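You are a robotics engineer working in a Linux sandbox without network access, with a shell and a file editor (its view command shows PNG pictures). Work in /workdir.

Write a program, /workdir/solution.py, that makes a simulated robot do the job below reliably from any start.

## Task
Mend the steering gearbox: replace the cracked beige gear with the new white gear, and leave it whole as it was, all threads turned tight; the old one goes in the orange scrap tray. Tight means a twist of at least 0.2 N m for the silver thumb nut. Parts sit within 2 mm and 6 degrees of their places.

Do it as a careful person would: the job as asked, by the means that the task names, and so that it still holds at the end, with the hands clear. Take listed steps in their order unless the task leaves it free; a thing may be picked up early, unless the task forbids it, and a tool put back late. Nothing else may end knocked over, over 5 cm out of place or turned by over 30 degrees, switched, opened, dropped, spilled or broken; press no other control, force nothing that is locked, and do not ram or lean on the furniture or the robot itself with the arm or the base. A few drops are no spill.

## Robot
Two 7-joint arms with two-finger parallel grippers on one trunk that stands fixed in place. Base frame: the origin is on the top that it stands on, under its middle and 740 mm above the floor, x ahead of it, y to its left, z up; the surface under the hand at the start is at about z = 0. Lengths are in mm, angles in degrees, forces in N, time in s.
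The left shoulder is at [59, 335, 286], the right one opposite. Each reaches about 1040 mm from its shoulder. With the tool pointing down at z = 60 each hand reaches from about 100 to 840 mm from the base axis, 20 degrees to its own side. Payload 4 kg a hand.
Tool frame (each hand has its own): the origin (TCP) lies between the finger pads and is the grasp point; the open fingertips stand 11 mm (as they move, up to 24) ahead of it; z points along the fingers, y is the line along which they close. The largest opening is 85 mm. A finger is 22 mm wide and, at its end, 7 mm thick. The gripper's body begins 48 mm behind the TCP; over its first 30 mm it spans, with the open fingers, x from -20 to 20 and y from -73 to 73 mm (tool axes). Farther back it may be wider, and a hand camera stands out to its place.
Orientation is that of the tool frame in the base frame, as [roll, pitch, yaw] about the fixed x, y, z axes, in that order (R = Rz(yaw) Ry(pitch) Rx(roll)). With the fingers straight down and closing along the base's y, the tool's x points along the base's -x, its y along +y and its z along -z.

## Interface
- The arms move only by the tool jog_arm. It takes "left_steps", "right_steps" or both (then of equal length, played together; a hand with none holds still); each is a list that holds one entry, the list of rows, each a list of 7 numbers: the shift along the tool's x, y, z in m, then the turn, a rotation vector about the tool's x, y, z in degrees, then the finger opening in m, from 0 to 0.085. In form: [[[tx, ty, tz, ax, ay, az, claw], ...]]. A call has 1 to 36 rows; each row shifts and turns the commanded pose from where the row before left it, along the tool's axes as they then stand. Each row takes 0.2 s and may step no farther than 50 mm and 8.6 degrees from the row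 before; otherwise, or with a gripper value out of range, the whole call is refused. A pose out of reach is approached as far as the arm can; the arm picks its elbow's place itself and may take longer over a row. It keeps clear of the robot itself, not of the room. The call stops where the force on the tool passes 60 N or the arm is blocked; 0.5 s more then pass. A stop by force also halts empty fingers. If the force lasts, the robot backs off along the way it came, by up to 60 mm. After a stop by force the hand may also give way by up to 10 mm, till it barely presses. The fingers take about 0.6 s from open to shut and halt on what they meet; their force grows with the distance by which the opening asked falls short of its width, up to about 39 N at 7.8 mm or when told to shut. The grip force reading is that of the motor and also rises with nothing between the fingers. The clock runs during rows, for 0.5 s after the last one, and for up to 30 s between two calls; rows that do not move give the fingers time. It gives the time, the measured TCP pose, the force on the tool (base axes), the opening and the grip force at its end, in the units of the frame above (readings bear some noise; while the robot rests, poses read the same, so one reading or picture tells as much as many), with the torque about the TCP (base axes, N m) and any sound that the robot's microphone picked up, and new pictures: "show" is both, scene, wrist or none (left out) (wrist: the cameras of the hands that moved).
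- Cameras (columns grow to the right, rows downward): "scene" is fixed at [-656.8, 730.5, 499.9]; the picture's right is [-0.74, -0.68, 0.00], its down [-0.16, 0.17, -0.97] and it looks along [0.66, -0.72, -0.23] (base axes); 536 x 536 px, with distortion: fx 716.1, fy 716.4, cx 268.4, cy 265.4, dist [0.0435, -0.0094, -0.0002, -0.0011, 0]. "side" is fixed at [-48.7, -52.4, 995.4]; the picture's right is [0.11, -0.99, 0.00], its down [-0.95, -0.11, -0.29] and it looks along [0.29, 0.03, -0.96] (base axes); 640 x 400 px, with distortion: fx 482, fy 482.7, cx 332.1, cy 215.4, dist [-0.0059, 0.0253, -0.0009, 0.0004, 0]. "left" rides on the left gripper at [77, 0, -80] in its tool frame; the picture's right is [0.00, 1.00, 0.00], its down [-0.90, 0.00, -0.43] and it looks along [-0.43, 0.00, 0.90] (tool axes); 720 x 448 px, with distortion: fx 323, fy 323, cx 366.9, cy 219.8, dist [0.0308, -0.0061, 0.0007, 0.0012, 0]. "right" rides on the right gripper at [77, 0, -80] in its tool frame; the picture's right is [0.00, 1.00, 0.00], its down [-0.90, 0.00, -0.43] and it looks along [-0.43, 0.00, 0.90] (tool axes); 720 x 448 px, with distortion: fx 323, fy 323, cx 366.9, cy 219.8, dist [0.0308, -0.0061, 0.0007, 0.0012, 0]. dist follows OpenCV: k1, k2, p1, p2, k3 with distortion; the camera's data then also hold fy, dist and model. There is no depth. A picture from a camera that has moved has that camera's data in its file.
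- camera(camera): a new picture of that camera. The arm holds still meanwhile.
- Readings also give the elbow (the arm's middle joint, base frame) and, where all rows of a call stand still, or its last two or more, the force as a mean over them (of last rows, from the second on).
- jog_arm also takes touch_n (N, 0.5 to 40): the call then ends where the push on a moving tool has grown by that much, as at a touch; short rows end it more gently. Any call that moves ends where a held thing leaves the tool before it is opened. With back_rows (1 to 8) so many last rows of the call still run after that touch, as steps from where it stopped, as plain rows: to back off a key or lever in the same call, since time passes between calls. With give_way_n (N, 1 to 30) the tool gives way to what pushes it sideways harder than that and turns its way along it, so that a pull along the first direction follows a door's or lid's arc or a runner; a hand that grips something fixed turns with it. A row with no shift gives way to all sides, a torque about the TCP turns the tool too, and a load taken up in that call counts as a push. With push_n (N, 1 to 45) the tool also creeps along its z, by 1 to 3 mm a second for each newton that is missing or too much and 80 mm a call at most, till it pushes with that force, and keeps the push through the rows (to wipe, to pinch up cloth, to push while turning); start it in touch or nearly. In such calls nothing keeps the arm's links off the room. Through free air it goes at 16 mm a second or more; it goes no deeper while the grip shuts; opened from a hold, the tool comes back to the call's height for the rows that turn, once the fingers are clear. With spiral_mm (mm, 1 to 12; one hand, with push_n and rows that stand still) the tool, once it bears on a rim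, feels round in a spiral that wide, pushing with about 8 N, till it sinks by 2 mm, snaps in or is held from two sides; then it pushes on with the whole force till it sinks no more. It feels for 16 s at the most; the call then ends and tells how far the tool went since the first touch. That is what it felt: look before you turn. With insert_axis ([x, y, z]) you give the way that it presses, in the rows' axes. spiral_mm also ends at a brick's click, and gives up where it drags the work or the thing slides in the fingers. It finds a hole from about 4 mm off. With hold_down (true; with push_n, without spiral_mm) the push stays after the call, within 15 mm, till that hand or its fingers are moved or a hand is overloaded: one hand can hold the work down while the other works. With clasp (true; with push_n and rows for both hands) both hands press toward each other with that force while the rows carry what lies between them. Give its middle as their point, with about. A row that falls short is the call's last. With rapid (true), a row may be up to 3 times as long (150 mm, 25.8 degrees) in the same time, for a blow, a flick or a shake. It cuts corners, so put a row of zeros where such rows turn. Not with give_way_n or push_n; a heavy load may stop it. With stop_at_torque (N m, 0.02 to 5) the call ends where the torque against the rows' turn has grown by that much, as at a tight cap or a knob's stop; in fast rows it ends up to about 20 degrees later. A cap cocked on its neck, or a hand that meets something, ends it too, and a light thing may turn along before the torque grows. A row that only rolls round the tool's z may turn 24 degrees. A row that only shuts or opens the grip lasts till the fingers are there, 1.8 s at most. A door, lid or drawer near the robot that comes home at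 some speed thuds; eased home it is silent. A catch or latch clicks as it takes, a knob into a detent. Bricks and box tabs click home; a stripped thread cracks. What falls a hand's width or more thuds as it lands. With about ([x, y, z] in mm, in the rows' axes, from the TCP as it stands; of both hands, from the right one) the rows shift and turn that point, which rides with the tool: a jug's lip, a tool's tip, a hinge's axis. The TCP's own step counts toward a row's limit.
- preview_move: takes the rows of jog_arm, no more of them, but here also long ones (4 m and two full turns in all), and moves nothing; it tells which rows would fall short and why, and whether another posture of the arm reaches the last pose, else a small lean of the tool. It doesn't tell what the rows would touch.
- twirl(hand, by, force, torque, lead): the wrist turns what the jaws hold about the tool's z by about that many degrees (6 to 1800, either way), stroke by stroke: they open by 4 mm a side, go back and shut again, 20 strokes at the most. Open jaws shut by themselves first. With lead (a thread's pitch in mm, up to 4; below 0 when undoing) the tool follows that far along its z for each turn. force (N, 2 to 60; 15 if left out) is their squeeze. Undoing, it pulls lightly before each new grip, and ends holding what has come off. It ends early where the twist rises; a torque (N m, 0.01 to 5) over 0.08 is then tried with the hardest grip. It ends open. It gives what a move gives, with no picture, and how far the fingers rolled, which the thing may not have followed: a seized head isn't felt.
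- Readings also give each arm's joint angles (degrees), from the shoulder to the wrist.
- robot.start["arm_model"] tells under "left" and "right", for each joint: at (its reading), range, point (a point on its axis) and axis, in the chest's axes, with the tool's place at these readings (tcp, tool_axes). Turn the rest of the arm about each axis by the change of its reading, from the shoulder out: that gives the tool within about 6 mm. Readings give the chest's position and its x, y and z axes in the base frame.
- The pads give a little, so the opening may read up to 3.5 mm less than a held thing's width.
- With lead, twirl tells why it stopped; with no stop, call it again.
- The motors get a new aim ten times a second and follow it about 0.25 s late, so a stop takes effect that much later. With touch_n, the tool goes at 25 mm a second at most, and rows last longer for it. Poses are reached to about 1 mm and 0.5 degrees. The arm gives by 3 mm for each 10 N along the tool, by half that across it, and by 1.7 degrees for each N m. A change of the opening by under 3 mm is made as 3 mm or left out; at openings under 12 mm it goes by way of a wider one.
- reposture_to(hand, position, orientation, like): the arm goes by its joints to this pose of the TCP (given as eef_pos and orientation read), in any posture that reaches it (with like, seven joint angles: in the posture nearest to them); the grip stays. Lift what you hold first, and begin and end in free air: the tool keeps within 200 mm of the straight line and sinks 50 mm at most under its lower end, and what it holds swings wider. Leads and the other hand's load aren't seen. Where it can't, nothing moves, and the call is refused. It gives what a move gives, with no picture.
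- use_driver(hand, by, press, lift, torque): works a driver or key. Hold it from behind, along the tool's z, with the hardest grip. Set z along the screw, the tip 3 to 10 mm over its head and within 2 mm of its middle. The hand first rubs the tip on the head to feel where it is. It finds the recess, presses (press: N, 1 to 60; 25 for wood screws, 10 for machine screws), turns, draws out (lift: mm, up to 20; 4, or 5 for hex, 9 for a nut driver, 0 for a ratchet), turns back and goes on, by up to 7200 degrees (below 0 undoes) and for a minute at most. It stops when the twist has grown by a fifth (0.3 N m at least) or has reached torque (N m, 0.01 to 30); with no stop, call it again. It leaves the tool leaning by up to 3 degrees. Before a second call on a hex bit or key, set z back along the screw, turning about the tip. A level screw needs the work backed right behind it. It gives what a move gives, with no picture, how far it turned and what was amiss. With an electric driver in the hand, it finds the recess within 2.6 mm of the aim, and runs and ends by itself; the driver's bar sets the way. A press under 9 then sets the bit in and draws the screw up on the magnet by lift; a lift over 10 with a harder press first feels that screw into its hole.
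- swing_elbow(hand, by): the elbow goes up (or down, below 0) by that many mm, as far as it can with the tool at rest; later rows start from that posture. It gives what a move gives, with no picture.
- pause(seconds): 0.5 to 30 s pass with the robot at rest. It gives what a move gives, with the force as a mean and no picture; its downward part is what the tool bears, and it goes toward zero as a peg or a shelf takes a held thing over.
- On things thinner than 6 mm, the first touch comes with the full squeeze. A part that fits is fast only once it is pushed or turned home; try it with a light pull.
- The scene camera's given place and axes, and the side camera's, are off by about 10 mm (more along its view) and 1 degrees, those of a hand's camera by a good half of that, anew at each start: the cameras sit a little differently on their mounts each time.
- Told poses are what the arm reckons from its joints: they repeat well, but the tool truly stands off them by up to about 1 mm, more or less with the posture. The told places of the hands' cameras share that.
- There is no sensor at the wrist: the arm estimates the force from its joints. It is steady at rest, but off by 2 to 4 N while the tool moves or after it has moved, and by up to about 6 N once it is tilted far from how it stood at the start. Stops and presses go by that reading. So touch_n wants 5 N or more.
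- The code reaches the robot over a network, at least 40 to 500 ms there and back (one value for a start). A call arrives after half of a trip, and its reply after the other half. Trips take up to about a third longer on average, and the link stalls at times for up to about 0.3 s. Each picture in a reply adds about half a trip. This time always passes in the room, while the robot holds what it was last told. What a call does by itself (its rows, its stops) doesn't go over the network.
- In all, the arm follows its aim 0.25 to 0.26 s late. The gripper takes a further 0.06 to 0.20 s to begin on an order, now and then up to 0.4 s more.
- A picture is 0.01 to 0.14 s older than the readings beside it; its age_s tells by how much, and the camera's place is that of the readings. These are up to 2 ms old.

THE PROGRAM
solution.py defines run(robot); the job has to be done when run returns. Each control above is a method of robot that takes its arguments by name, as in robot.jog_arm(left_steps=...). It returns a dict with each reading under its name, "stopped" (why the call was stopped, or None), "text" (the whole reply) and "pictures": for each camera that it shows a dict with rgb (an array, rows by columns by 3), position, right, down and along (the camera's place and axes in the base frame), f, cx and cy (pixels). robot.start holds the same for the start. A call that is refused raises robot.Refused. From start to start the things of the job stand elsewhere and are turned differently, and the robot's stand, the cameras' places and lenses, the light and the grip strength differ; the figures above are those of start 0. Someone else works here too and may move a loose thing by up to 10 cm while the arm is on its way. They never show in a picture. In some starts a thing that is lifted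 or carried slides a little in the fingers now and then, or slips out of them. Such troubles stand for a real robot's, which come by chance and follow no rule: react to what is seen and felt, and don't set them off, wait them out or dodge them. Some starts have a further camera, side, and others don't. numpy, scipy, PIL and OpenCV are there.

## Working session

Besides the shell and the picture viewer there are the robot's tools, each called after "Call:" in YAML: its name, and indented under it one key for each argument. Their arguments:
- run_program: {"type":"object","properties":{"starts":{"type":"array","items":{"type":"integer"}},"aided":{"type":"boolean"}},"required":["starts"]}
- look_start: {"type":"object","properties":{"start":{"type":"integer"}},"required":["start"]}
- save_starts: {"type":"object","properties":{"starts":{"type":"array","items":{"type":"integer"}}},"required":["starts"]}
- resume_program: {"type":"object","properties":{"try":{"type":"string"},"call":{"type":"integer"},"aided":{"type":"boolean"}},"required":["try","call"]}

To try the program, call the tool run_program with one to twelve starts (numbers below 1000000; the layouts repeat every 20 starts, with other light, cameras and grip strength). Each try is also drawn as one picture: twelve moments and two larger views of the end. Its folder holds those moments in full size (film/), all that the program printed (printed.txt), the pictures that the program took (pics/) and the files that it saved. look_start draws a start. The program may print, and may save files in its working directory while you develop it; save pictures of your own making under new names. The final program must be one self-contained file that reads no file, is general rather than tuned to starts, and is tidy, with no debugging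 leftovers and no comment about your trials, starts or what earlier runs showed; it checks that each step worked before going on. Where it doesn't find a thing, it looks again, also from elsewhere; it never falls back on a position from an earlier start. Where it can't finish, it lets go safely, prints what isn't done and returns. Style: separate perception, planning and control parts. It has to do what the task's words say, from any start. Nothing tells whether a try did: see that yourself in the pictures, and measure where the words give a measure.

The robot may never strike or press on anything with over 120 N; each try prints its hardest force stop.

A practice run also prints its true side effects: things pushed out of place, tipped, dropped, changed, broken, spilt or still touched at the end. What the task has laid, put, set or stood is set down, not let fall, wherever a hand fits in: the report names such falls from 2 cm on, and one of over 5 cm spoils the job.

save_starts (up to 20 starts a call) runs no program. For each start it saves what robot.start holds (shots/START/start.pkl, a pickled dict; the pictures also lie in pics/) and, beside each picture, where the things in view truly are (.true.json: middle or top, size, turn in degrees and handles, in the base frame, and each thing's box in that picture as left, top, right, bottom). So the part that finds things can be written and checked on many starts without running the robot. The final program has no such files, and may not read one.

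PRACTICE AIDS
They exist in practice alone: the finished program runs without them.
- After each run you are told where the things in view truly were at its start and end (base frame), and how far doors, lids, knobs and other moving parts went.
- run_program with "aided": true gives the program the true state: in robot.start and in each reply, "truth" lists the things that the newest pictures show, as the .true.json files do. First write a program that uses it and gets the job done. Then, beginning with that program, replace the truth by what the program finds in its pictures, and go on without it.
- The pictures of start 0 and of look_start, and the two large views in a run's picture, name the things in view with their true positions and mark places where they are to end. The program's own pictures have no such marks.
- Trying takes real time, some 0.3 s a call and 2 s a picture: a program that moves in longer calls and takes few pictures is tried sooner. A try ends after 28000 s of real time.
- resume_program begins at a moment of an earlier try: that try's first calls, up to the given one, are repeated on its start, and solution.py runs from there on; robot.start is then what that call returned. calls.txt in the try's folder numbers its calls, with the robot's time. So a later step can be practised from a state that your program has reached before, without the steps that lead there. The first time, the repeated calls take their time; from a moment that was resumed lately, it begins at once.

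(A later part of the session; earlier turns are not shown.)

```bash
cd /workdir && cat src/p4_job.py
```

```text
# ======================================================================================
# The job
# ======================================================================================

TIGHT = 0.25         # N m
TRIES = 6


class Mechanic:
    """Does the job step by step. One hand works at a time, while the other rests."""

    def __init__(self, robot):
        self.link, self.planner = Link(robot), Planner()
        self.arms = {hand: Arm(self.link, hand) for hand in HANDS}
        self.cameras = {hand: HandCamera(self.link, self.arms[hand]) for hand in HANDS}
        self.rests = {hand: ready_pose(hand) for hand in HANDS}
        self.gearbox = {}       # as each hand that can work on it reckons its place
        self.overviews = []
        self.hand = None        # the hand at work
        self.held, self.hold = None, None
        self.nuts = [Part(f"nut {n}", NUT, stud, 100, True) for n, stud in enumerate(STUDS, 1)]
        self.bridge = Part("bridge", BRIDGE, MIDDLE, 92, True)
        self.red = Part("red gear", OUTPUT_GEAR, OUTPUT_SHAFT, 76, True)
        self.blue = Part("blue gear", double_gear("blue"), MIDDLE_SHAFT, 66, True)
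        self.old = Part("cracked gear", double_gear("beige"), INPUT_SHAFT, 56, True)
        self.new = Part("new gear", double_gear("white"), INPUT_SHAFT, 56)
        self.tray = Part("tray", TRAY)
        self.things = [*self.nuts, self.bridge, self.red, self.blue, self.old, self.new, self.tray]

    @property
    def arm(self):
        return self.arms[self.hand]

    def steps(self):
        """The whole job, as (words, method, arguments)."""
        yield "take the starting posture", self.take_posture, ()
        yield "find the gearbox", self.survey, ()
        for thing in (self.new, self.tray):
            yield f"find the {thing.name}", self.find, (thing,)
        yield "lay the new gear within reach", self.lay_ready, (self.new,)
        for part in (*self.nuts, self.bridge, self.red, self.blue):
            yield f"take off the {part.name}", self.remove, (part,)
        yield "put the cracked gear in the tray", self.scrap, ()
        for gear, driver in ((self.new, None), (self.blue, self.new), (self.red, self.blue)):
            yield f"fit the {gear.name}", self.fit_gear, (gear, driver)
        yield "fit the bridge", self.fit_bridge, ()
        for nut in reversed(self.nuts):
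            yield f"screw {nut.name} tight", self.fit_nut, (nut,)
        yield "move the hands clear", self.withdraw, ()

    def persist(self, words, step, arguments):
        """Does a step, starting it anew after trouble; tells whether it is done."""
        for _ in range(TRIES):
            try:
                step(*arguments)
                return True
            except Trouble as trouble:
                print(f"Trying to {words}: {trouble}")
                self.recover()
        return False

    def recover(self):
        """Draws the hand back, empty; what it still holds is set down."""
        for _ in range(3 if self.hand else 0):
            arm = self.arm
            try:
                if self.held and arm.width < 4:
                    self.lose(self.held, self.hold.place_at(arm.pose).foot)
                if not self.held and not arm.opening:
                    arm.grip(max(arm.width + 12, 20))
                if arm.position[2] < 160:
                    arm.draw_back(50)
                if self.held:
                    self.park()
                return
            except Trouble as trouble:
                print(f"Backing off: {trouble}")

    def withdraw(self):
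        """Moves the hands clear; what no free mat was found for is stood on what is below it."""
        if self.held:
            self.arm.lower(at_height(self.arm.pose, 0))
            self.let_go()
            self.arm.draw_back(HOVER)
        self.rest()

    # ---- moving about ----

    def take_posture(self):
        for hand, arm in self.arms.items():
            arm.reposture(ready_pose(hand))
            self.planner.solids[hand] = arm.solids()

    def balls(self, hand):
        return self.hold.balls if self.held and hand == self.hand else hand_balls(self.arms[hand].opening)

    def travel(self, hand, pose, opening=None):
        if self.hand != hand:
            self.rest()
        self.hand = hand
        if opening and opening != self.arm.opening:
            self.arm.grip(opening)
        if self.arm.is_wound_up(pose):
            self.arm.reposture(ready_pose(hand))
        legs = self.planner.route(hand, self.arm.pose, pose, self.balls(hand))
        if not legs:
            raise Trouble(f"the {hand} hand has no free way to {pose[:3].round()}")
        for leg in legs:
            if np.abs(np.subtract(leg[-1], leg[0])).max() > 0.5:
                self.arm.follow(leg)

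    def rest(self):
        if self.hand:
            self.travel(self.hand, self.rests[self.hand])
            self.planner.solids[self.hand] = self.arm.solids()
            self.hand = None

    def switch_cost(self, hand):
        return 0 if hand == self.hand else 12

    # ---- looking ----

    def look(self):
        return self.cameras[self.hand].look()

    def look_at(self, target, z, turn=0.0):
        """A picture of a point by the hand that gets there best, or None."""
        options = []
        for hand in [self.hand] if self.held else self.gearbox:
            heading = self.arms[hand].pose[3] if hand == self.hand else bearing(target - SHOULDER[hand])
            found = self.planner.viewpoint(hand, target, z, self.balls(hand), heading + turn,
                                           0.3 if turn else 0.05)
            if found:
                options.append((found[0] + self.switch_cost(hand), hand, found[1]))
        if not options:
            return None
        self.travel(*min(options, key=lambda option: option[0])[1:])
        return self.look()

    def views_round(self, hand, target, z, lean=0.0):
        """Pictures of a point from all round, by one hand."""
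        views = []
        for turn, rise, askance in ((-110, 0, 14), (-55, 45, -14), (0, 0, 14), (55, 45, 14), (110, 0, -14)):
            found = self.planner.viewpoint(hand, target, z + rise, self.balls(hand),
                                           bearing(target - SHOULDER[hand]) + turn, 0.3, askance, lean)
            if found:
                self.travel(hand, found[1])
                views.append(self.look())
        return views

    def look_round(self):
        views = []
        for hand in HANDS:
            for pose in lookouts(hand):
                self.travel(hand, pose, WIDE_OPEN)
                views.append(self.look())
        self.overviews += views
        return views

    def map_unknown(self):
        known = [solid for name, solids in self.planner.solids.items()
                 for solid in solids if name not in ("unknown", *HANDS)]
        self.planner.solids["unknown"] = [Relief(heights_over_mat(self.overviews), known)]

    def survey(self):
        """Finds the gearbox, and calibrates each hand's camera on it."""
        score, rough = max(map(match_gearbox, self.look_round()), key=lambda found: found[0])
        if score < 0.5:
            raise Trouble("no gearbox is in sight")
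        rough.foot[2] = 0
        self.planner.solids.update(gearbox=gearbox_solids(rough), rail=rail_solids(rough.foot[0] + BENCH_DEPTH))
        self.map_unknown()
        self.rests = {hand: rest_pose(hand, rough.foot) for hand in HANDS}
        for hand in HANDS:
            self.travel(hand, self.rests[hand])
        for hand in sorted(HANDS, key=lambda hand: -np.linalg.norm(rough.foot - SHOULDER[hand])):
            views = self.views_round(hand, rough.point(MIDDLE, NUT_TOP), 215)
            place = calibrate(views, rough) if views else None
            if place:
                self.gearbox[hand] = rough = place
                self.planner.solids["gearbox"] = gearbox_solids(place)
                self.overviews += views
        if not self.gearbox:
            raise Trouble("the pictures do not settle where the gearbox stands")
        for pose in back_lookouts(rough):
            hand = max(self.gearbox, key=lambda h: min(reach_margin(h, pose), 30) - self.switch_cost(h))
            if self.planner.route(hand, self.arms[hand].pose, pose, self.balls(hand)):
                self.travel(hand, pose)
                self.overviews.append(self.look())
        self.map_unknown()

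    def put(self, thing, place):
        """Notes where a thing stands outside the gearbox, or that it stands nowhere."""
        thing.place, thing.lost = place, False
        self.planner.solids[thing.name] = [Shape(thing.kind, place)] if place else []

    def lose(self, part, point):
        """Notes that a part must be looked for, from below this point on."""
        self.put(part, Place(point * (1, 1, 0)))
        part.lost, part.seated, self.held = True, False, None

    def sight(self, view, thing, near):
        """Tells whether a picture shows the thing near a point, and notes its place if so."""
        others = [o.place for o in self.things if o is not thing and o.kind is thing.kind and o.place]
        place = view and recognise(view, thing.kind, near, 130, others)
        if place:
            self.put(thing, place)
        return bool(place)

    def sight_tumbled(self, part, near):
        """Tells whether pictures from all round show a plate near a point, however it lies,
        and notes its place if so."""
        hand = min(self.gearbox, key=lambda h: np.linalg.norm(near - SHOULDER[h]) + 25 * self.switch_cost(h))
        views = self.views_round(hand, near + (0, 0, 40), 240, -14)
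        others = (part.name, "tray", "unknown", *HANDS)
        score, place = locate_plate(views, part.kind, near, self.gearbox[hand],
                                    lambda points: self.planner.distance(points, others))
        self.link.robot.note('tumbled', len(views), round(score, 2), place and (place.point(MIDDLE, 4).round(1), place.axes.round(2).tolist()))
        if score > PLAINLY_SEEN:
            self.put(part, place)
        return score > PLAINLY_SEEN

    def find(self, thing):
        """Looks for a thing where it was last, or where overviews show its like; then it
        looks round anew. Gives the picture that shows it on the mat."""
        def spots():
            yield from [thing.place.foot * (1, 1, 0)] if thing.place else likely_spots(self.overviews, thing.kind)[:3]
            if not self.held:
                yield from likely_spots(self.look_round(), thing.kind)[:5]

        for spot in spots():
            if thing is self.bridge and self.sight_tumbled(thing, spot):
                return None
            for z, turn in ((190, 0), (260, 100), (190, 160)):
                view = self.look_at(spot, z + 2 * thing.kind.radius - 56, turn)
                if self.sight(view, thing, spot):
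                    self.map_unknown()
                    return view
        raise Trouble(f"the {thing.name} is not to be seen")

    # ---- picking up and setting down ----

    def close_on(self, width, tolerance=1.5):
        self.arm.grip(0)
        if abs(self.arm.width - width) > tolerance:
            raise Trouble(f"the fingers shut to {self.arm.width} mm, not {width}")

    def descend(self, grasp, depth, tolerance=2.0):
        """Brings the open fingers down round a part, feeling their way over that depth."""
        self.arm.settle(grasp.before(depth + 4))
        if self.arm.lower(grasp.pose) and np.linalg.norm(self.arm.position - grasp.pose[:3]) > tolerance:
            raise Trouble("the fingers met something on their way down")
        self.arm.settle(grasp.pose)

    def take_hold(self, grasp, kind):
        self.descend(grasp, kind.height + FINGERTIP - kind.grip_height)
        self.close_on(grasp.width)

    def lift(self, part, place, grasp):
        """Lifts the gripped part from its place."""
        start = np.append(self.arm.pose[:4], grasp.pose[4:])
        self.held, self.hold = part, Hold.of(part.kind, place, start, grasp.opening)
        self.hold.foot[1] = 0
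        self.put(part, None)
        self.arm.follow([start, backed_off(start, 40, grasp.slant)], 6)
        part.seated = False
        self.arm.move(grasp.before(hover_over(place.foot)))
        self.slide_in_grip()

    def slide_in_grip(self):
        """How far the held part is seen from where it was gripped."""
        kind, pose = self.held.kind, self.arm.pose
        if self.arm.width < kind.width / 2:
            raise Trouble(f"the {self.held.name} has left the fingers")
        expected = self.hold.place_at(pose)
        score, seen = measure_part(self.look(), kind, expected, 6)
        self.link.robot.note('in hand', self.held.name, round(score, 2), turned((seen.foot - expected.foot)[:2], -pose[3]).round(2), round(seen.yaw - expected.yaw, 2))
        return np.hypot(*(seen.foot - expected.foot)[:2]) if score > 0.25 else 0.0

    def within_reach(self, grasps):
        """Those of the grasps that their hand has a way to, with the cost of changing hands."""
        return [replace(grasp, cost=grasp.cost + self.switch_cost(grasp.hand)) for grasp in grasps
                if grasp and self.planner.route(grasp.hand, self.arms[grasp.hand].pose, grasp.before(HOVER),
                                                hand_balls(grasp.opening))]

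    def choose_grasp(self, part, hands):
        """An upright grasp by one of these hands, or else a leaning one by any; or None."""
        options = []
        for takers, leans, detour in ((hands, [0], 0), (self.gearbox, LEANS, 40)):
            if part.place.tumbled is None and all(cost > detour for cost, _ in options):
                grasps = (self.planner.grasp(hand, part, part.place, leans, self.arms[hand].pose[3])
                          for hand in takers)
                options += [(grasp.cost + detour, grasp) for grasp in self.within_reach(grasps)]
        return min(options, key=lambda option: option[0], default=(0, None))[1]

    def pick_up(self, part, hands):
        """Picks a part up from where it lies, following it if it has been moved."""
        for _ in range(TRIES):
            if part.lost:
                self.find(part)
            planned = self.choose_grasp(part, hands)
            if not planned:
                return self.salvage(part)
            self.travel(planned.hand, planned.before(HOVER), planned.opening)
            if not self.sight(self.look(), part, part.place.foot):
                self.find(part)
                continue
            grasp = planned.refitted(part.kind, part.place)
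            self.link.robot.note('pick', part.name, planned.pose.round(1), planned.slant, round(planned.cost), (grasp.pose - planned.pose).round(1))
            if np.abs(grasp.pose - planned.pose).max() < 4:
                self.take_hold(grasp, part.kind)
                return self.lift(part, part.place, grasp)
        raise Trouble(f"the {part.name} does not stay where it is seen")

    def salvage(self, part):
        """Pinches a plate that no ordinary grasp gets at, and lifts it straight up."""
        part.lost, takers = True, () if part.kind.is_round else self.gearbox
        grasps = self.within_reach(self.planner.pinch(hand, part) for hand in takers)
        if not grasps:
            raise Trouble(f"no hand can get at the {part.name}")
        grasp = min(grasps, key=lambda grasp: grasp.cost)
        self.link.robot.note('pinch', grasp.hand, grasp.pose.round(1), grasp.width, round(grasp.cost))
        with self.planner.attempt(grasp.pose):
            self.travel(grasp.hand, grasp.before(HOVER), grasp.opening)
            self.descend(grasp, 40, 4)
            self.close_on(grasp.width, 3)
            pose = self.arm.pose
            if self.arm.move(pose + (STUD_TOP + 20) * UP, 5, touch_n=18):
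                self.arm.lower(pose)
                raise Trouble(f"the {part.name} is caught on something")
        hold = Hold.of(part.kind, part.place, pose, grasp.opening)
        self.held, self.hold = part, replace(hold, sure=False).laid_flat()
        self.put(part, None)

    def fetch(self, part, hands):
        """Gets a part upright into one of the hands, by way of free mat if need be."""
        if not hands:
            raise Trouble(f"no hand reaches where the {part.name} is to go")
        for _ in range(TRIES):
            if not self.held:
                self.pick_up(part, hands)
            if self.hand in hands and self.hold.is_plain:
                return
            self.park(hands)
        raise Trouble(f"the {part.name} cannot be gripped upright")

    def lay_ready(self, part):
        """Moves a part to free mat, unless a hand that can fit it gets an upright grip on it."""
        hands = self.seat_hands(part)
        grasp = self.choose_grasp(part, hands)
        if not grasp or grasp.hand not in hands or grasp.pose[4]:
            self.pick_up(part, hands)
            self.park(hands)

    def let_go(self):
        """Opens the fingers; gives the place where the part is left."""
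        place = self.hold.place_at(self.arm.pose)
        self.arm.grip(self.hold.opening)
        self.held = None
        return place

    def set_down(self, pose, floor):
        """Lowers the held part until it stands."""
        part, slack = self.held, 9 if self.hold.sure else 60
        self.travel(self.hand, backed_off(pose, HOVER))
        self.arm.move(backed_off(pose, slack + 3), 20)
        if not self.arm.lower(backed_off(pose, -slack)):
            raise Trouble(f"nothing bears the {part.name}")
        if self.arm.position[2] > pose[2] + slack:
            raise Trouble(f"something is in the way of the {part.name}")
        place = self.let_go()
        self.put(part, Place(np.append(place.foot[:2], floor), place.yaw))
        part.lost = True
        self.arm.draw_back(HOVER)

    def park(self, takers=()):
        """Stands the held part on free mat, where one of the takers can pick it up."""
        part = self.held
        taker = self.hand if self.hand in takers else next(iter(takers), None)
        pose = self.planner.parking(self.hand, self.hold, self.arm.pose, taker)
        if pose is None:
            raise Trouble(f"there is no room for the {part.name}")
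        with self.planner.attempt(pose):
            self.set_down(pose, 0)
        if not self.sight(self.look(), part, part.place.foot):
            self.find(part)

    # ---- taking the gearbox apart ----

    def remove(self, part):
        if part.seated:
            self.unscrew(part) if part.kind is NUT else self.lift_off(part)
        if part.lost:
            self.find(part)
        if not self.held and part.place.tumbled is not None:
            self.salvage(part)
        if self.held:
            self.park()

    def seat_grasps(self, part):
        """Grasps of a part on its seat, by the hands that are at ease there."""
        grasps = [self.planner.grasp(hand, part, part.seat(gearbox), [0], self.arms[hand].pose[3],
                                     ["gearbox"], gearbox.yaw) for hand, gearbox in self.gearbox.items()]
        grasps = sorted(filter(None, grasps), key=lambda grasp: grasp.cost)
        if not grasps:
            raise Trouble(f"no hand can get at the seat of the {part.name}")
        return [grasp for grasp in grasps if grasp.cost < max(18, grasps[0].cost + 5)]

    def seat_hands(self, part):
        return [grasp.hand for grasp in self.seat_grasps(part)]

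    def lift_off(self, part, preferred=HANDS):
        """Lifts a gear or the bridge off its seat. The bridge is gripped the same way round
        from then on, so that the hand can put it back."""
        grasp = min(self.seat_grasps(part),
                    key=lambda g: g.cost + self.switch_cost(g.hand) + 60 * (g.hand not in preferred))
        gearbox = self.gearbox[grasp.hand]
        self.travel(grasp.hand, grasp.before(LOW_HOVER), part.kind.opening)
        if part.kind.teeth:
            self.confirm_seated(part)
            part.first_yaw = part.seat_yaw
            grasp = grasp.refitted(part.kind, part.seat(gearbox))
            self.travel(grasp.hand, grasp.before(LOW_HOVER), part.kind.opening)
        else:
            part.kind = replace(part.kind, grip_turns=(grasp.pose[3] - gearbox.yaw,))
        self.take_hold(grasp, part.kind)
        self.planner.solids["gearbox"] = gearbox_solids(gearbox, closed=False)
        self.lift(part, part.seat(gearbox), grasp)

    def scrap(self):
        """Takes the cracked gear out and stands it in the tray."""
        old, tray = self.old, self.tray
        anywhere = Place(np.zeros(3))
        hold = Hold.of(old.kind, anywhere, grip_poses(old.kind, anywhere, [0], 0)[0], old.kind.opening)
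        hands = [hand for hand in self.gearbox if self.planner.into_tray(hand, hold, tray.place, 0) is not None]
        if old.seated:
            self.lift_off(old, hands)
        if self.held or not self.is_scrapped():
            self.fetch(old, hands)
            self.find(tray)
            pose = self.planner.into_tray(self.hand, self.hold, tray.place, self.arm.pose[3])
            if pose is None:
                raise Trouble("the tray is out of reach")
            self.set_down(pose, TRAY_FLOOR)
            if not self.is_scrapped():
                raise Trouble("the cracked gear is not in the tray")
        self.new.first_yaw = old.first_yaw

    def is_scrapped(self):
        view = self.find(self.old)
        return lies_in_tray(view, self.old.kind, self.old.place)

    # ---- nuts ----

    def over_nut(self, nut, heading):
        seat = nut.seat(self.gearbox[nut.hand])
        return upright(seat.point(MIDDLE, NUT.grip_height - min(nut.rise, 0)), heading)

    def sweep(self, nut, hand):
        return self.planner.sweep(hand, nut.seat(self.gearbox[hand]).point(MIDDLE, NUT.grip_height))

    def regrip(self, nut, heading):
        """Lets go of the nut, turns back to the heading and grips it again."""
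        arm = self.arm
        arm.play([arm.grip_row(NUT.opening), *arm.roll_rows(arm.pose[3] - heading)])
        arm.settle(self.over_nut(nut, heading), 1.0)
        self.close_on(NUT.width)

    def grip_nut(self, nut, heading):
        grasp = Grasp(nut.hand, self.over_nut(nut, heading), NUT.opening, NUT.width)
        self.travel(nut.hand, grasp.before(LOW_HOVER), NUT.opening)
        self.take_hold(grasp, NUT)

    def turn_nut(self, nut, heading, step=24.0, **options):
        """Turns the gripped nut along its thread to the heading; tells why it stopped early."""
        start = self.arm.pose[3]
        stopped = self.arm.play(self.arm.roll_rows(start - heading, step, THREAD_PITCH), **options)
        nut.rise += (self.arm.pose[3] - start) / 360 * THREAD_PITCH
        return stopped

    def thread_holds(self):
        """Pulls lightly on the gripped nut, and tells whether it stays."""
        pose = self.arm.pose
        self.arm.move(backed_off(pose, 3.5), 1.2)
        self.link.robot.note('pull', round(self.arm.position[2] - pose[2], 1))
        return self.arm.position[2] - pose[2] < 1.6

    def unscrew(self, nut):
        """Turns a nut off its stud and lifts it."""
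        sweeps = {hand: sweep for hand in self.gearbox if (sweep := self.sweep(nut, hand))}
        if not sweeps:
            raise Trouble(f"no hand can turn {nut.name}")
        nut.hand = max(sweeps, key=lambda hand: np.ptp(sweeps[hand]) - 4 * self.switch_cost(hand))
        first, last = sweeps[nut.hand]
        self.grip_nut(nut, first)
        goal = (THREAD_TURNS + 0.15) * THREAD_PITCH
        while goal < (THREAD_TURNS + 4) * THREAD_PITCH:
            self.turn_nut(nut, min(last, first + 5 + max(0, goal - nut.rise) * 360 / THREAD_PITCH))
            if nut.rise >= goal:
                grasp = Grasp(nut.hand, upright(self.arm.position, self.arm.pose[3]), NUT.opening, NUT.width)
                if not self.thread_holds():
                    nut.rise = THREAD_TURNS * THREAD_PITCH
                    return self.lift(nut, Place(self.arm.position - (0, 0, NUT.grip_height)), grasp)
                goal += THREAD_PITCH / 2
            self.regrip(nut, first)
        raise Trouble(f"{nut.name} does not come off")

    def start_nut(self, nut):
        """Sets a nut on the tip of its stud."""
        nut.rise = THREAD_TURNS * THREAD_PITCH
        self.fetch(nut, [nut.hand])
        pose = self.over_nut(nut, self.sweep(nut, nut.hand)[1])
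        pose = self.hold.poses_for(pose[:3] - (0, 0, NUT.grip_height), pose[3])[0]
        self.slide_on(nut, pose, STUD_TOP, 2.5, (0, 0, 0))
        nut.seated, self.held = True, None

    def fit_nut(self, nut):
        """Screws a nut down until it is tight."""
        if not nut.seated:
            self.start_nut(nut)
        first, last = self.sweep(nut, nut.hand)
        if self.arm.opening:
            self.grip_nut(nut, last)
        for _ in range(4):
            nut.rise = min(nut.rise, THREAD_TURNS * THREAD_PITCH)
            self.turn_nut(nut, first, push_n=5)
            caught = self.thread_holds()
            self.regrip(nut, last)
            if caught:
                break
            nut.rise = THREAD_TURNS * THREAD_PITCH
        else:
            raise Trouble(f"{nut.name} does not catch the thread")
        while nut.rise > -2 * THREAD_PITCH:
            stopped = self.turn_nut(nut, first, stop_at_torque=0.3)
            self.regrip(nut, last)
            if nut.rise < (THREAD_PITCH if stopped else 0):
                self.turn_nut(nut, last - 35, 3)
                self.arm.grip(NUT.opening)
                tight = self.arm.withstands(TIGHT)
                self.link.robot.note('tight', nut.rise, tight)
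                if tight:
                    nut.rise = 0.0
                    self.arm.grip(NUT.opening)
                    self.arm.draw_back(LOW_HOVER)
                    self.confirm_seated(nut)
                    return
                self.regrip(nut, last)
        raise Trouble(f"{nut.name} does not get tight")

    # ---- building the gearbox up ----

    def slide_on(self, part, pose, pin_top, tolerance, twists):
        """Lowers the held part over its pins to the pose. Where it stops short, it feels
        for the hole, or tries the next twist."""
        arm = self.arm
        foot = self.hold.place_at(pose).foot
        self.travel(self.hand, backed_off(pose, hover_over(foot)))
        if self.slide_in_grip() > 2.5:
            raise Trouble(f"the {part.name} has slid in the fingers")
        clear = pin_top - foot[2]
        arm.settle(backed_off(pose, clear + 5), 0.3)
        for twist, next_twist in zip(twists, (*twists[1:], 0)):
            arm.lower(backed_off(pose + twist * TWIST, -4))
            high = arm.position[2] - pose[2]
            self.link.robot.note('slide', part.name, twist, round(high, 1))
            if high > max(clear - 8, tolerance):
                arm.feel_for_hole(3)
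                if arm.position[2] - pose[2] < high - 1.5:
                    pose[:2] = arm.position[:2]
                high = arm.position[2] - pose[2]
                self.link.robot.note('spiral', round(high, 1))
            if high < tolerance:
                return
            arm.move(backed_off(pose + twist * TWIST, high + 3), 3)
            arm.settle(backed_off(pose + next_twist * TWIST, high + 3), 0.3)
        raise Trouble(f"the {part.name} stops {high:.0f} mm short of its seat")

    def seat_pose(self, part):
        self.fetch(part, self.seat_hands(part))
        pose = self.planner.onto_seat(self.hand, part, self.hold, self.gearbox[self.hand], self.arm.pose[3])
        if pose is None:
            raise Trouble(f"the {part.name} is gripped the wrong way round")
        return pose

    def fit_gear(self, gear, driver):
        """Slides a gear on its shaft, turned so that it meshes with the one that drives it."""
        if not gear.seated:
            drive = wrap(driver.seat_yaw - driver.first_yaw, 360 / PINION_TEETH) if driver else 0.0
            gear.seat_yaw = gear.first_yaw - drive * PINION_TEETH / WHEEL_TEETH
            third = 120 / WHEEL_TEETH
            self.slide_on(gear, self.seat_pose(gear), SHAFT_TOP, 2.0, (0, third, -third, 0, third, -third))
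            gear.seated, gear.seat_yaw = True, self.let_go().yaw - self.gearbox[self.hand].yaw
            self.arm.draw_back(LOW_HOVER)
        self.confirm_seated(gear)

    def fit_bridge(self):
        bridge = self.bridge
        if not bridge.seated:
            self.slide_on(bridge, self.seat_pose(bridge), STUD_TOP, 1.5, (0, 0.6, -0.6, 1.2, -1.2))
            self.let_go()
            bridge.seated = True
            self.arm.draw_back(LOW_HOVER)
        self.confirm_seated(bridge)
        self.planner.solids["gearbox"] = gearbox_solids(self.gearbox[self.hand])

    def confirm_seated(self, part):
        """Looks at a part's seat, also from elsewhere, and notes how a gear is turned there.
        A part that is not seen there counts as lost."""
        for turn in (0, 90, 180):
            top = part.seat(self.gearbox[self.hand]).point(MIDDLE, part.kind.height)
            view = self.look_at(top, 200, turn) if turn else self.look()
            gearbox = self.gearbox[self.hand]
            place = view and check_seat(view, part.kind, part.seat(gearbox))
            self.link.robot.note('seated', part.name, place, part.seat(gearbox))
            if place:
                part.seated, part.seat_yaw = True, place.yaw - gearbox.yaw
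                return
        self.lose(part, top)
        raise Trouble(f"the {part.name} is not to be seen on its seat")


def run(robot):
    mechanic = Mechanic(robot)
    steps = list(mechanic.steps())
    for number, (words, step, arguments) in enumerate(steps):
        if not mechanic.persist(words, step, arguments):
            mechanic.persist(*steps[-1])
            print("Not done: " + "; ".join(words for words, _, _ in steps[number:-1]))
            return
    print("The gearbox is mended.")
```

```bash
cd /workdir && cat src/p3_control.py
```

```text
# ======================================================================================
# Control
# ======================================================================================

MAX_ROWS = 36


class Link:
    """The robot and its newest readings."""

    def __init__(self, robot):
        self.robot, self.state = robot, robot.start

    def call(self, control, **arguments):
        """Runs a control and tells why it was stopped, if it was."""
        try:
            self.state = getattr(self.robot, control)(**arguments)
        except self.robot.Refused as refusal:
            raise Trouble(f"{control} was refused: {refusal}") from refusal
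        return self.state["stopped"]

    def picture(self, camera):
        return self.robot.camera(camera=camera)["pictures"][camera]


class Arm:
    """Turns poses into the rows of jog_arm, keeping track of the pose that it aims at."""

    def __init__(self, link, hand):
        self.link, self.hand = link, hand
        self.opening = WIDE_OPEN
        self.aim, self.aim_axes = self.position, self.axes
        self.strained = False   # it has fallen short of a pose in its present posture

    def reading(self, name):
        return np.array(self.link.state[f"{self.hand}_{name}"], float)

    @property
    def position(self):
        return self.reading("eef_pos")

    @property
    def axes(self):
        return Rotation.from_euler("xyz", self.reading("orientation"), degrees=True)

    @property
    def width(self):
        return float(self.reading("gripper_width"))

    @property
    def pose(self):
        """The measured pose; the last joint tells which way round the hand has turned."""
        pose = pose_of(self.position, self.axes.as_matrix())
        about = arm_bearing(self.hand, pose) - SIDE[self.hand] * self.reading("joint angles")[6]
        pose[3] = about + wrap(pose[3] - about)
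        return pose

    def solids(self):
        return arm_solids(self.hand, self.reading("joint angles")[0], self.reading("elbow"), self.pose)

    def call(self, control, **arguments):
        """Runs a control, and takes the pose where it leaves the hand as the aim."""
        try:
            return self.link.call(control, **arguments)
        finally:
            self.aim, self.aim_axes = self.position, self.axes

    def row(self, shift=(0, 0, 0), turn=(0, 0, 0)):
        """A row in the tool's axes, with the aim moved on by it."""
        self.aim = self.aim + self.aim_axes.apply(shift)
        self.aim_axes = self.aim_axes * Rotation.from_rotvec(turn, degrees=True)
        return [float(v) for v in (*np.divide(shift, 1000), *turn, self.opening / 1000)]

    def row_to(self, pose):
        back, axes = self.aim_axes.inv(), Rotation.from_matrix(tool_axes(pose))
        return self.row(back.apply(pose[:3] - self.aim), (back * axes).as_rotvec(degrees=True))

    def grip_row(self, opening):
        self.opening = min(opening, WIDE_OPEN)
        return self.row()

    def roll_rows(self, angle, step=24.0, lead=0.0):
        """Rows that turn the hand clockwise, sinking by the lead in each turn."""
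        count = max(1, int(np.ceil(abs(angle) / step)))
        return [self.row((0, 0, lead * angle / 360 / count), (0, 0, angle / count)) for _ in range(count)]

    def play(self, rows, **options):
        """Runs the rows and tells why they were stopped, if they were. The aim is then drawn
        toward the measured pose, so that the next move makes up for what this one lacked."""
        aim, aim_axes = self.aim, self.aim_axes
        for first in range(0, len(rows), MAX_ROWS):
            stopped = self.call("jog_arm", **{f"{self.hand}_steps": [rows[first:first + MAX_ROWS]]}, **options)
            if stopped:
                break
        shift, turn = aim - self.position, (self.axes.inv() * aim_axes).as_rotvec(degrees=True)
        astray = np.linalg.norm(shift) > 8 or np.linalg.norm(turn) > 4
        if not (stopped or astray or "push_n" in options):
            self.aim = self.position + 0.4 * shift
            self.aim_axes = self.axes * Rotation.from_rotvec(0.4 * turn, degrees=True)
        if stopped and (not options or "left the tool" in stopped):
            raise Trouble(f"the {self.hand} hand {stopped}")
        if astray and not stopped and "push_n" not in options:
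            self.strained = True
            raise Trouble(f"the {self.hand} hand falls short")
        return stopped

    def follow(self, path, step=42.0, **options):
        return self.play([self.row_to(pose) for pose in stepped(path, step, 7.5)], **options)

    def move(self, pose, step=42.0, **options):
        return self.follow([self.pose, pose], step, **options)

    def draw_back(self, distance):
        self.move(backed_off(self.pose, distance), 20)

    def settle(self, pose, tolerance=0.45):
        """Goes to a pose, and corrects until the hand reads within the tolerance of it."""
        for _ in range(5):
            self.move(pose)
            error = self.pose - pose
            if np.hypot(*error[:2]) < tolerance and abs(error[3]) < tolerance:
                return

    def lower(self, pose, force=7.0):
        """Goes slowly toward a pose; tells whether something was touched on the way."""
        return bool(self.move(pose, 4.0, touch_n=force))

    def grip(self, opening):
        self.play([self.grip_row(opening)])

    def is_wound_up(self, goal):
        """Tells whether the arm needs another posture to get to a pose."""
        swing = arm_bearing(self.hand, goal) - arm_bearing(self.hand, self.pose)
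        return self.strained or abs(self.reading("joint angles")[0] - SIDE[self.hand] * swing) > 165

    def reposture(self, pose):
        """Rises, and goes by the joints to an upright pose with the elbow straight up."""
        self.strained = False
        self.move(at_height(self.pose, max(self.pose[2], pose[2])))
        orientation = Rotation.from_matrix(tool_axes(pose)).as_euler("xyz", degrees=True)
        self.call("reposture_to", hand=self.hand, position=pose[:3].tolist(), orientation=orientation.tolist(),
                  like=[float(angle) for angle in plain_posture(self.hand, pose)])

    def withstands(self, torque):
        """Tries a clockwise twist on what lies between the fingers, and lets go of it."""
        stopped = self.call("twirl", hand=self.hand, by=20, torque=torque, lead=THREAD_PITCH)
        self.opening = self.width
        return "torque asked for" in (stopped or "")

    def feel_for_hole(self, reach):
        self.play([self.row(), self.row()], push_n=8, spiral_mm=reach)


class HandCamera:
    """Takes pictures with a hand's camera, placed in the same frame as that hand's poses."""

    def __init__(self, link, arm):
        self.link, self.arm = link, arm
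        self.mount = Mount()
        self.offsets = []

    def look(self):
        picture = self.link.picture(self.arm.hand)
        expected = self.arm.position + self.arm.axes.apply(CAMERA_IN_TOOL)
        self.offsets.append(picture["position"] - expected)
        return View(picture, self.mount, np.median(self.offsets, axis=0))
```

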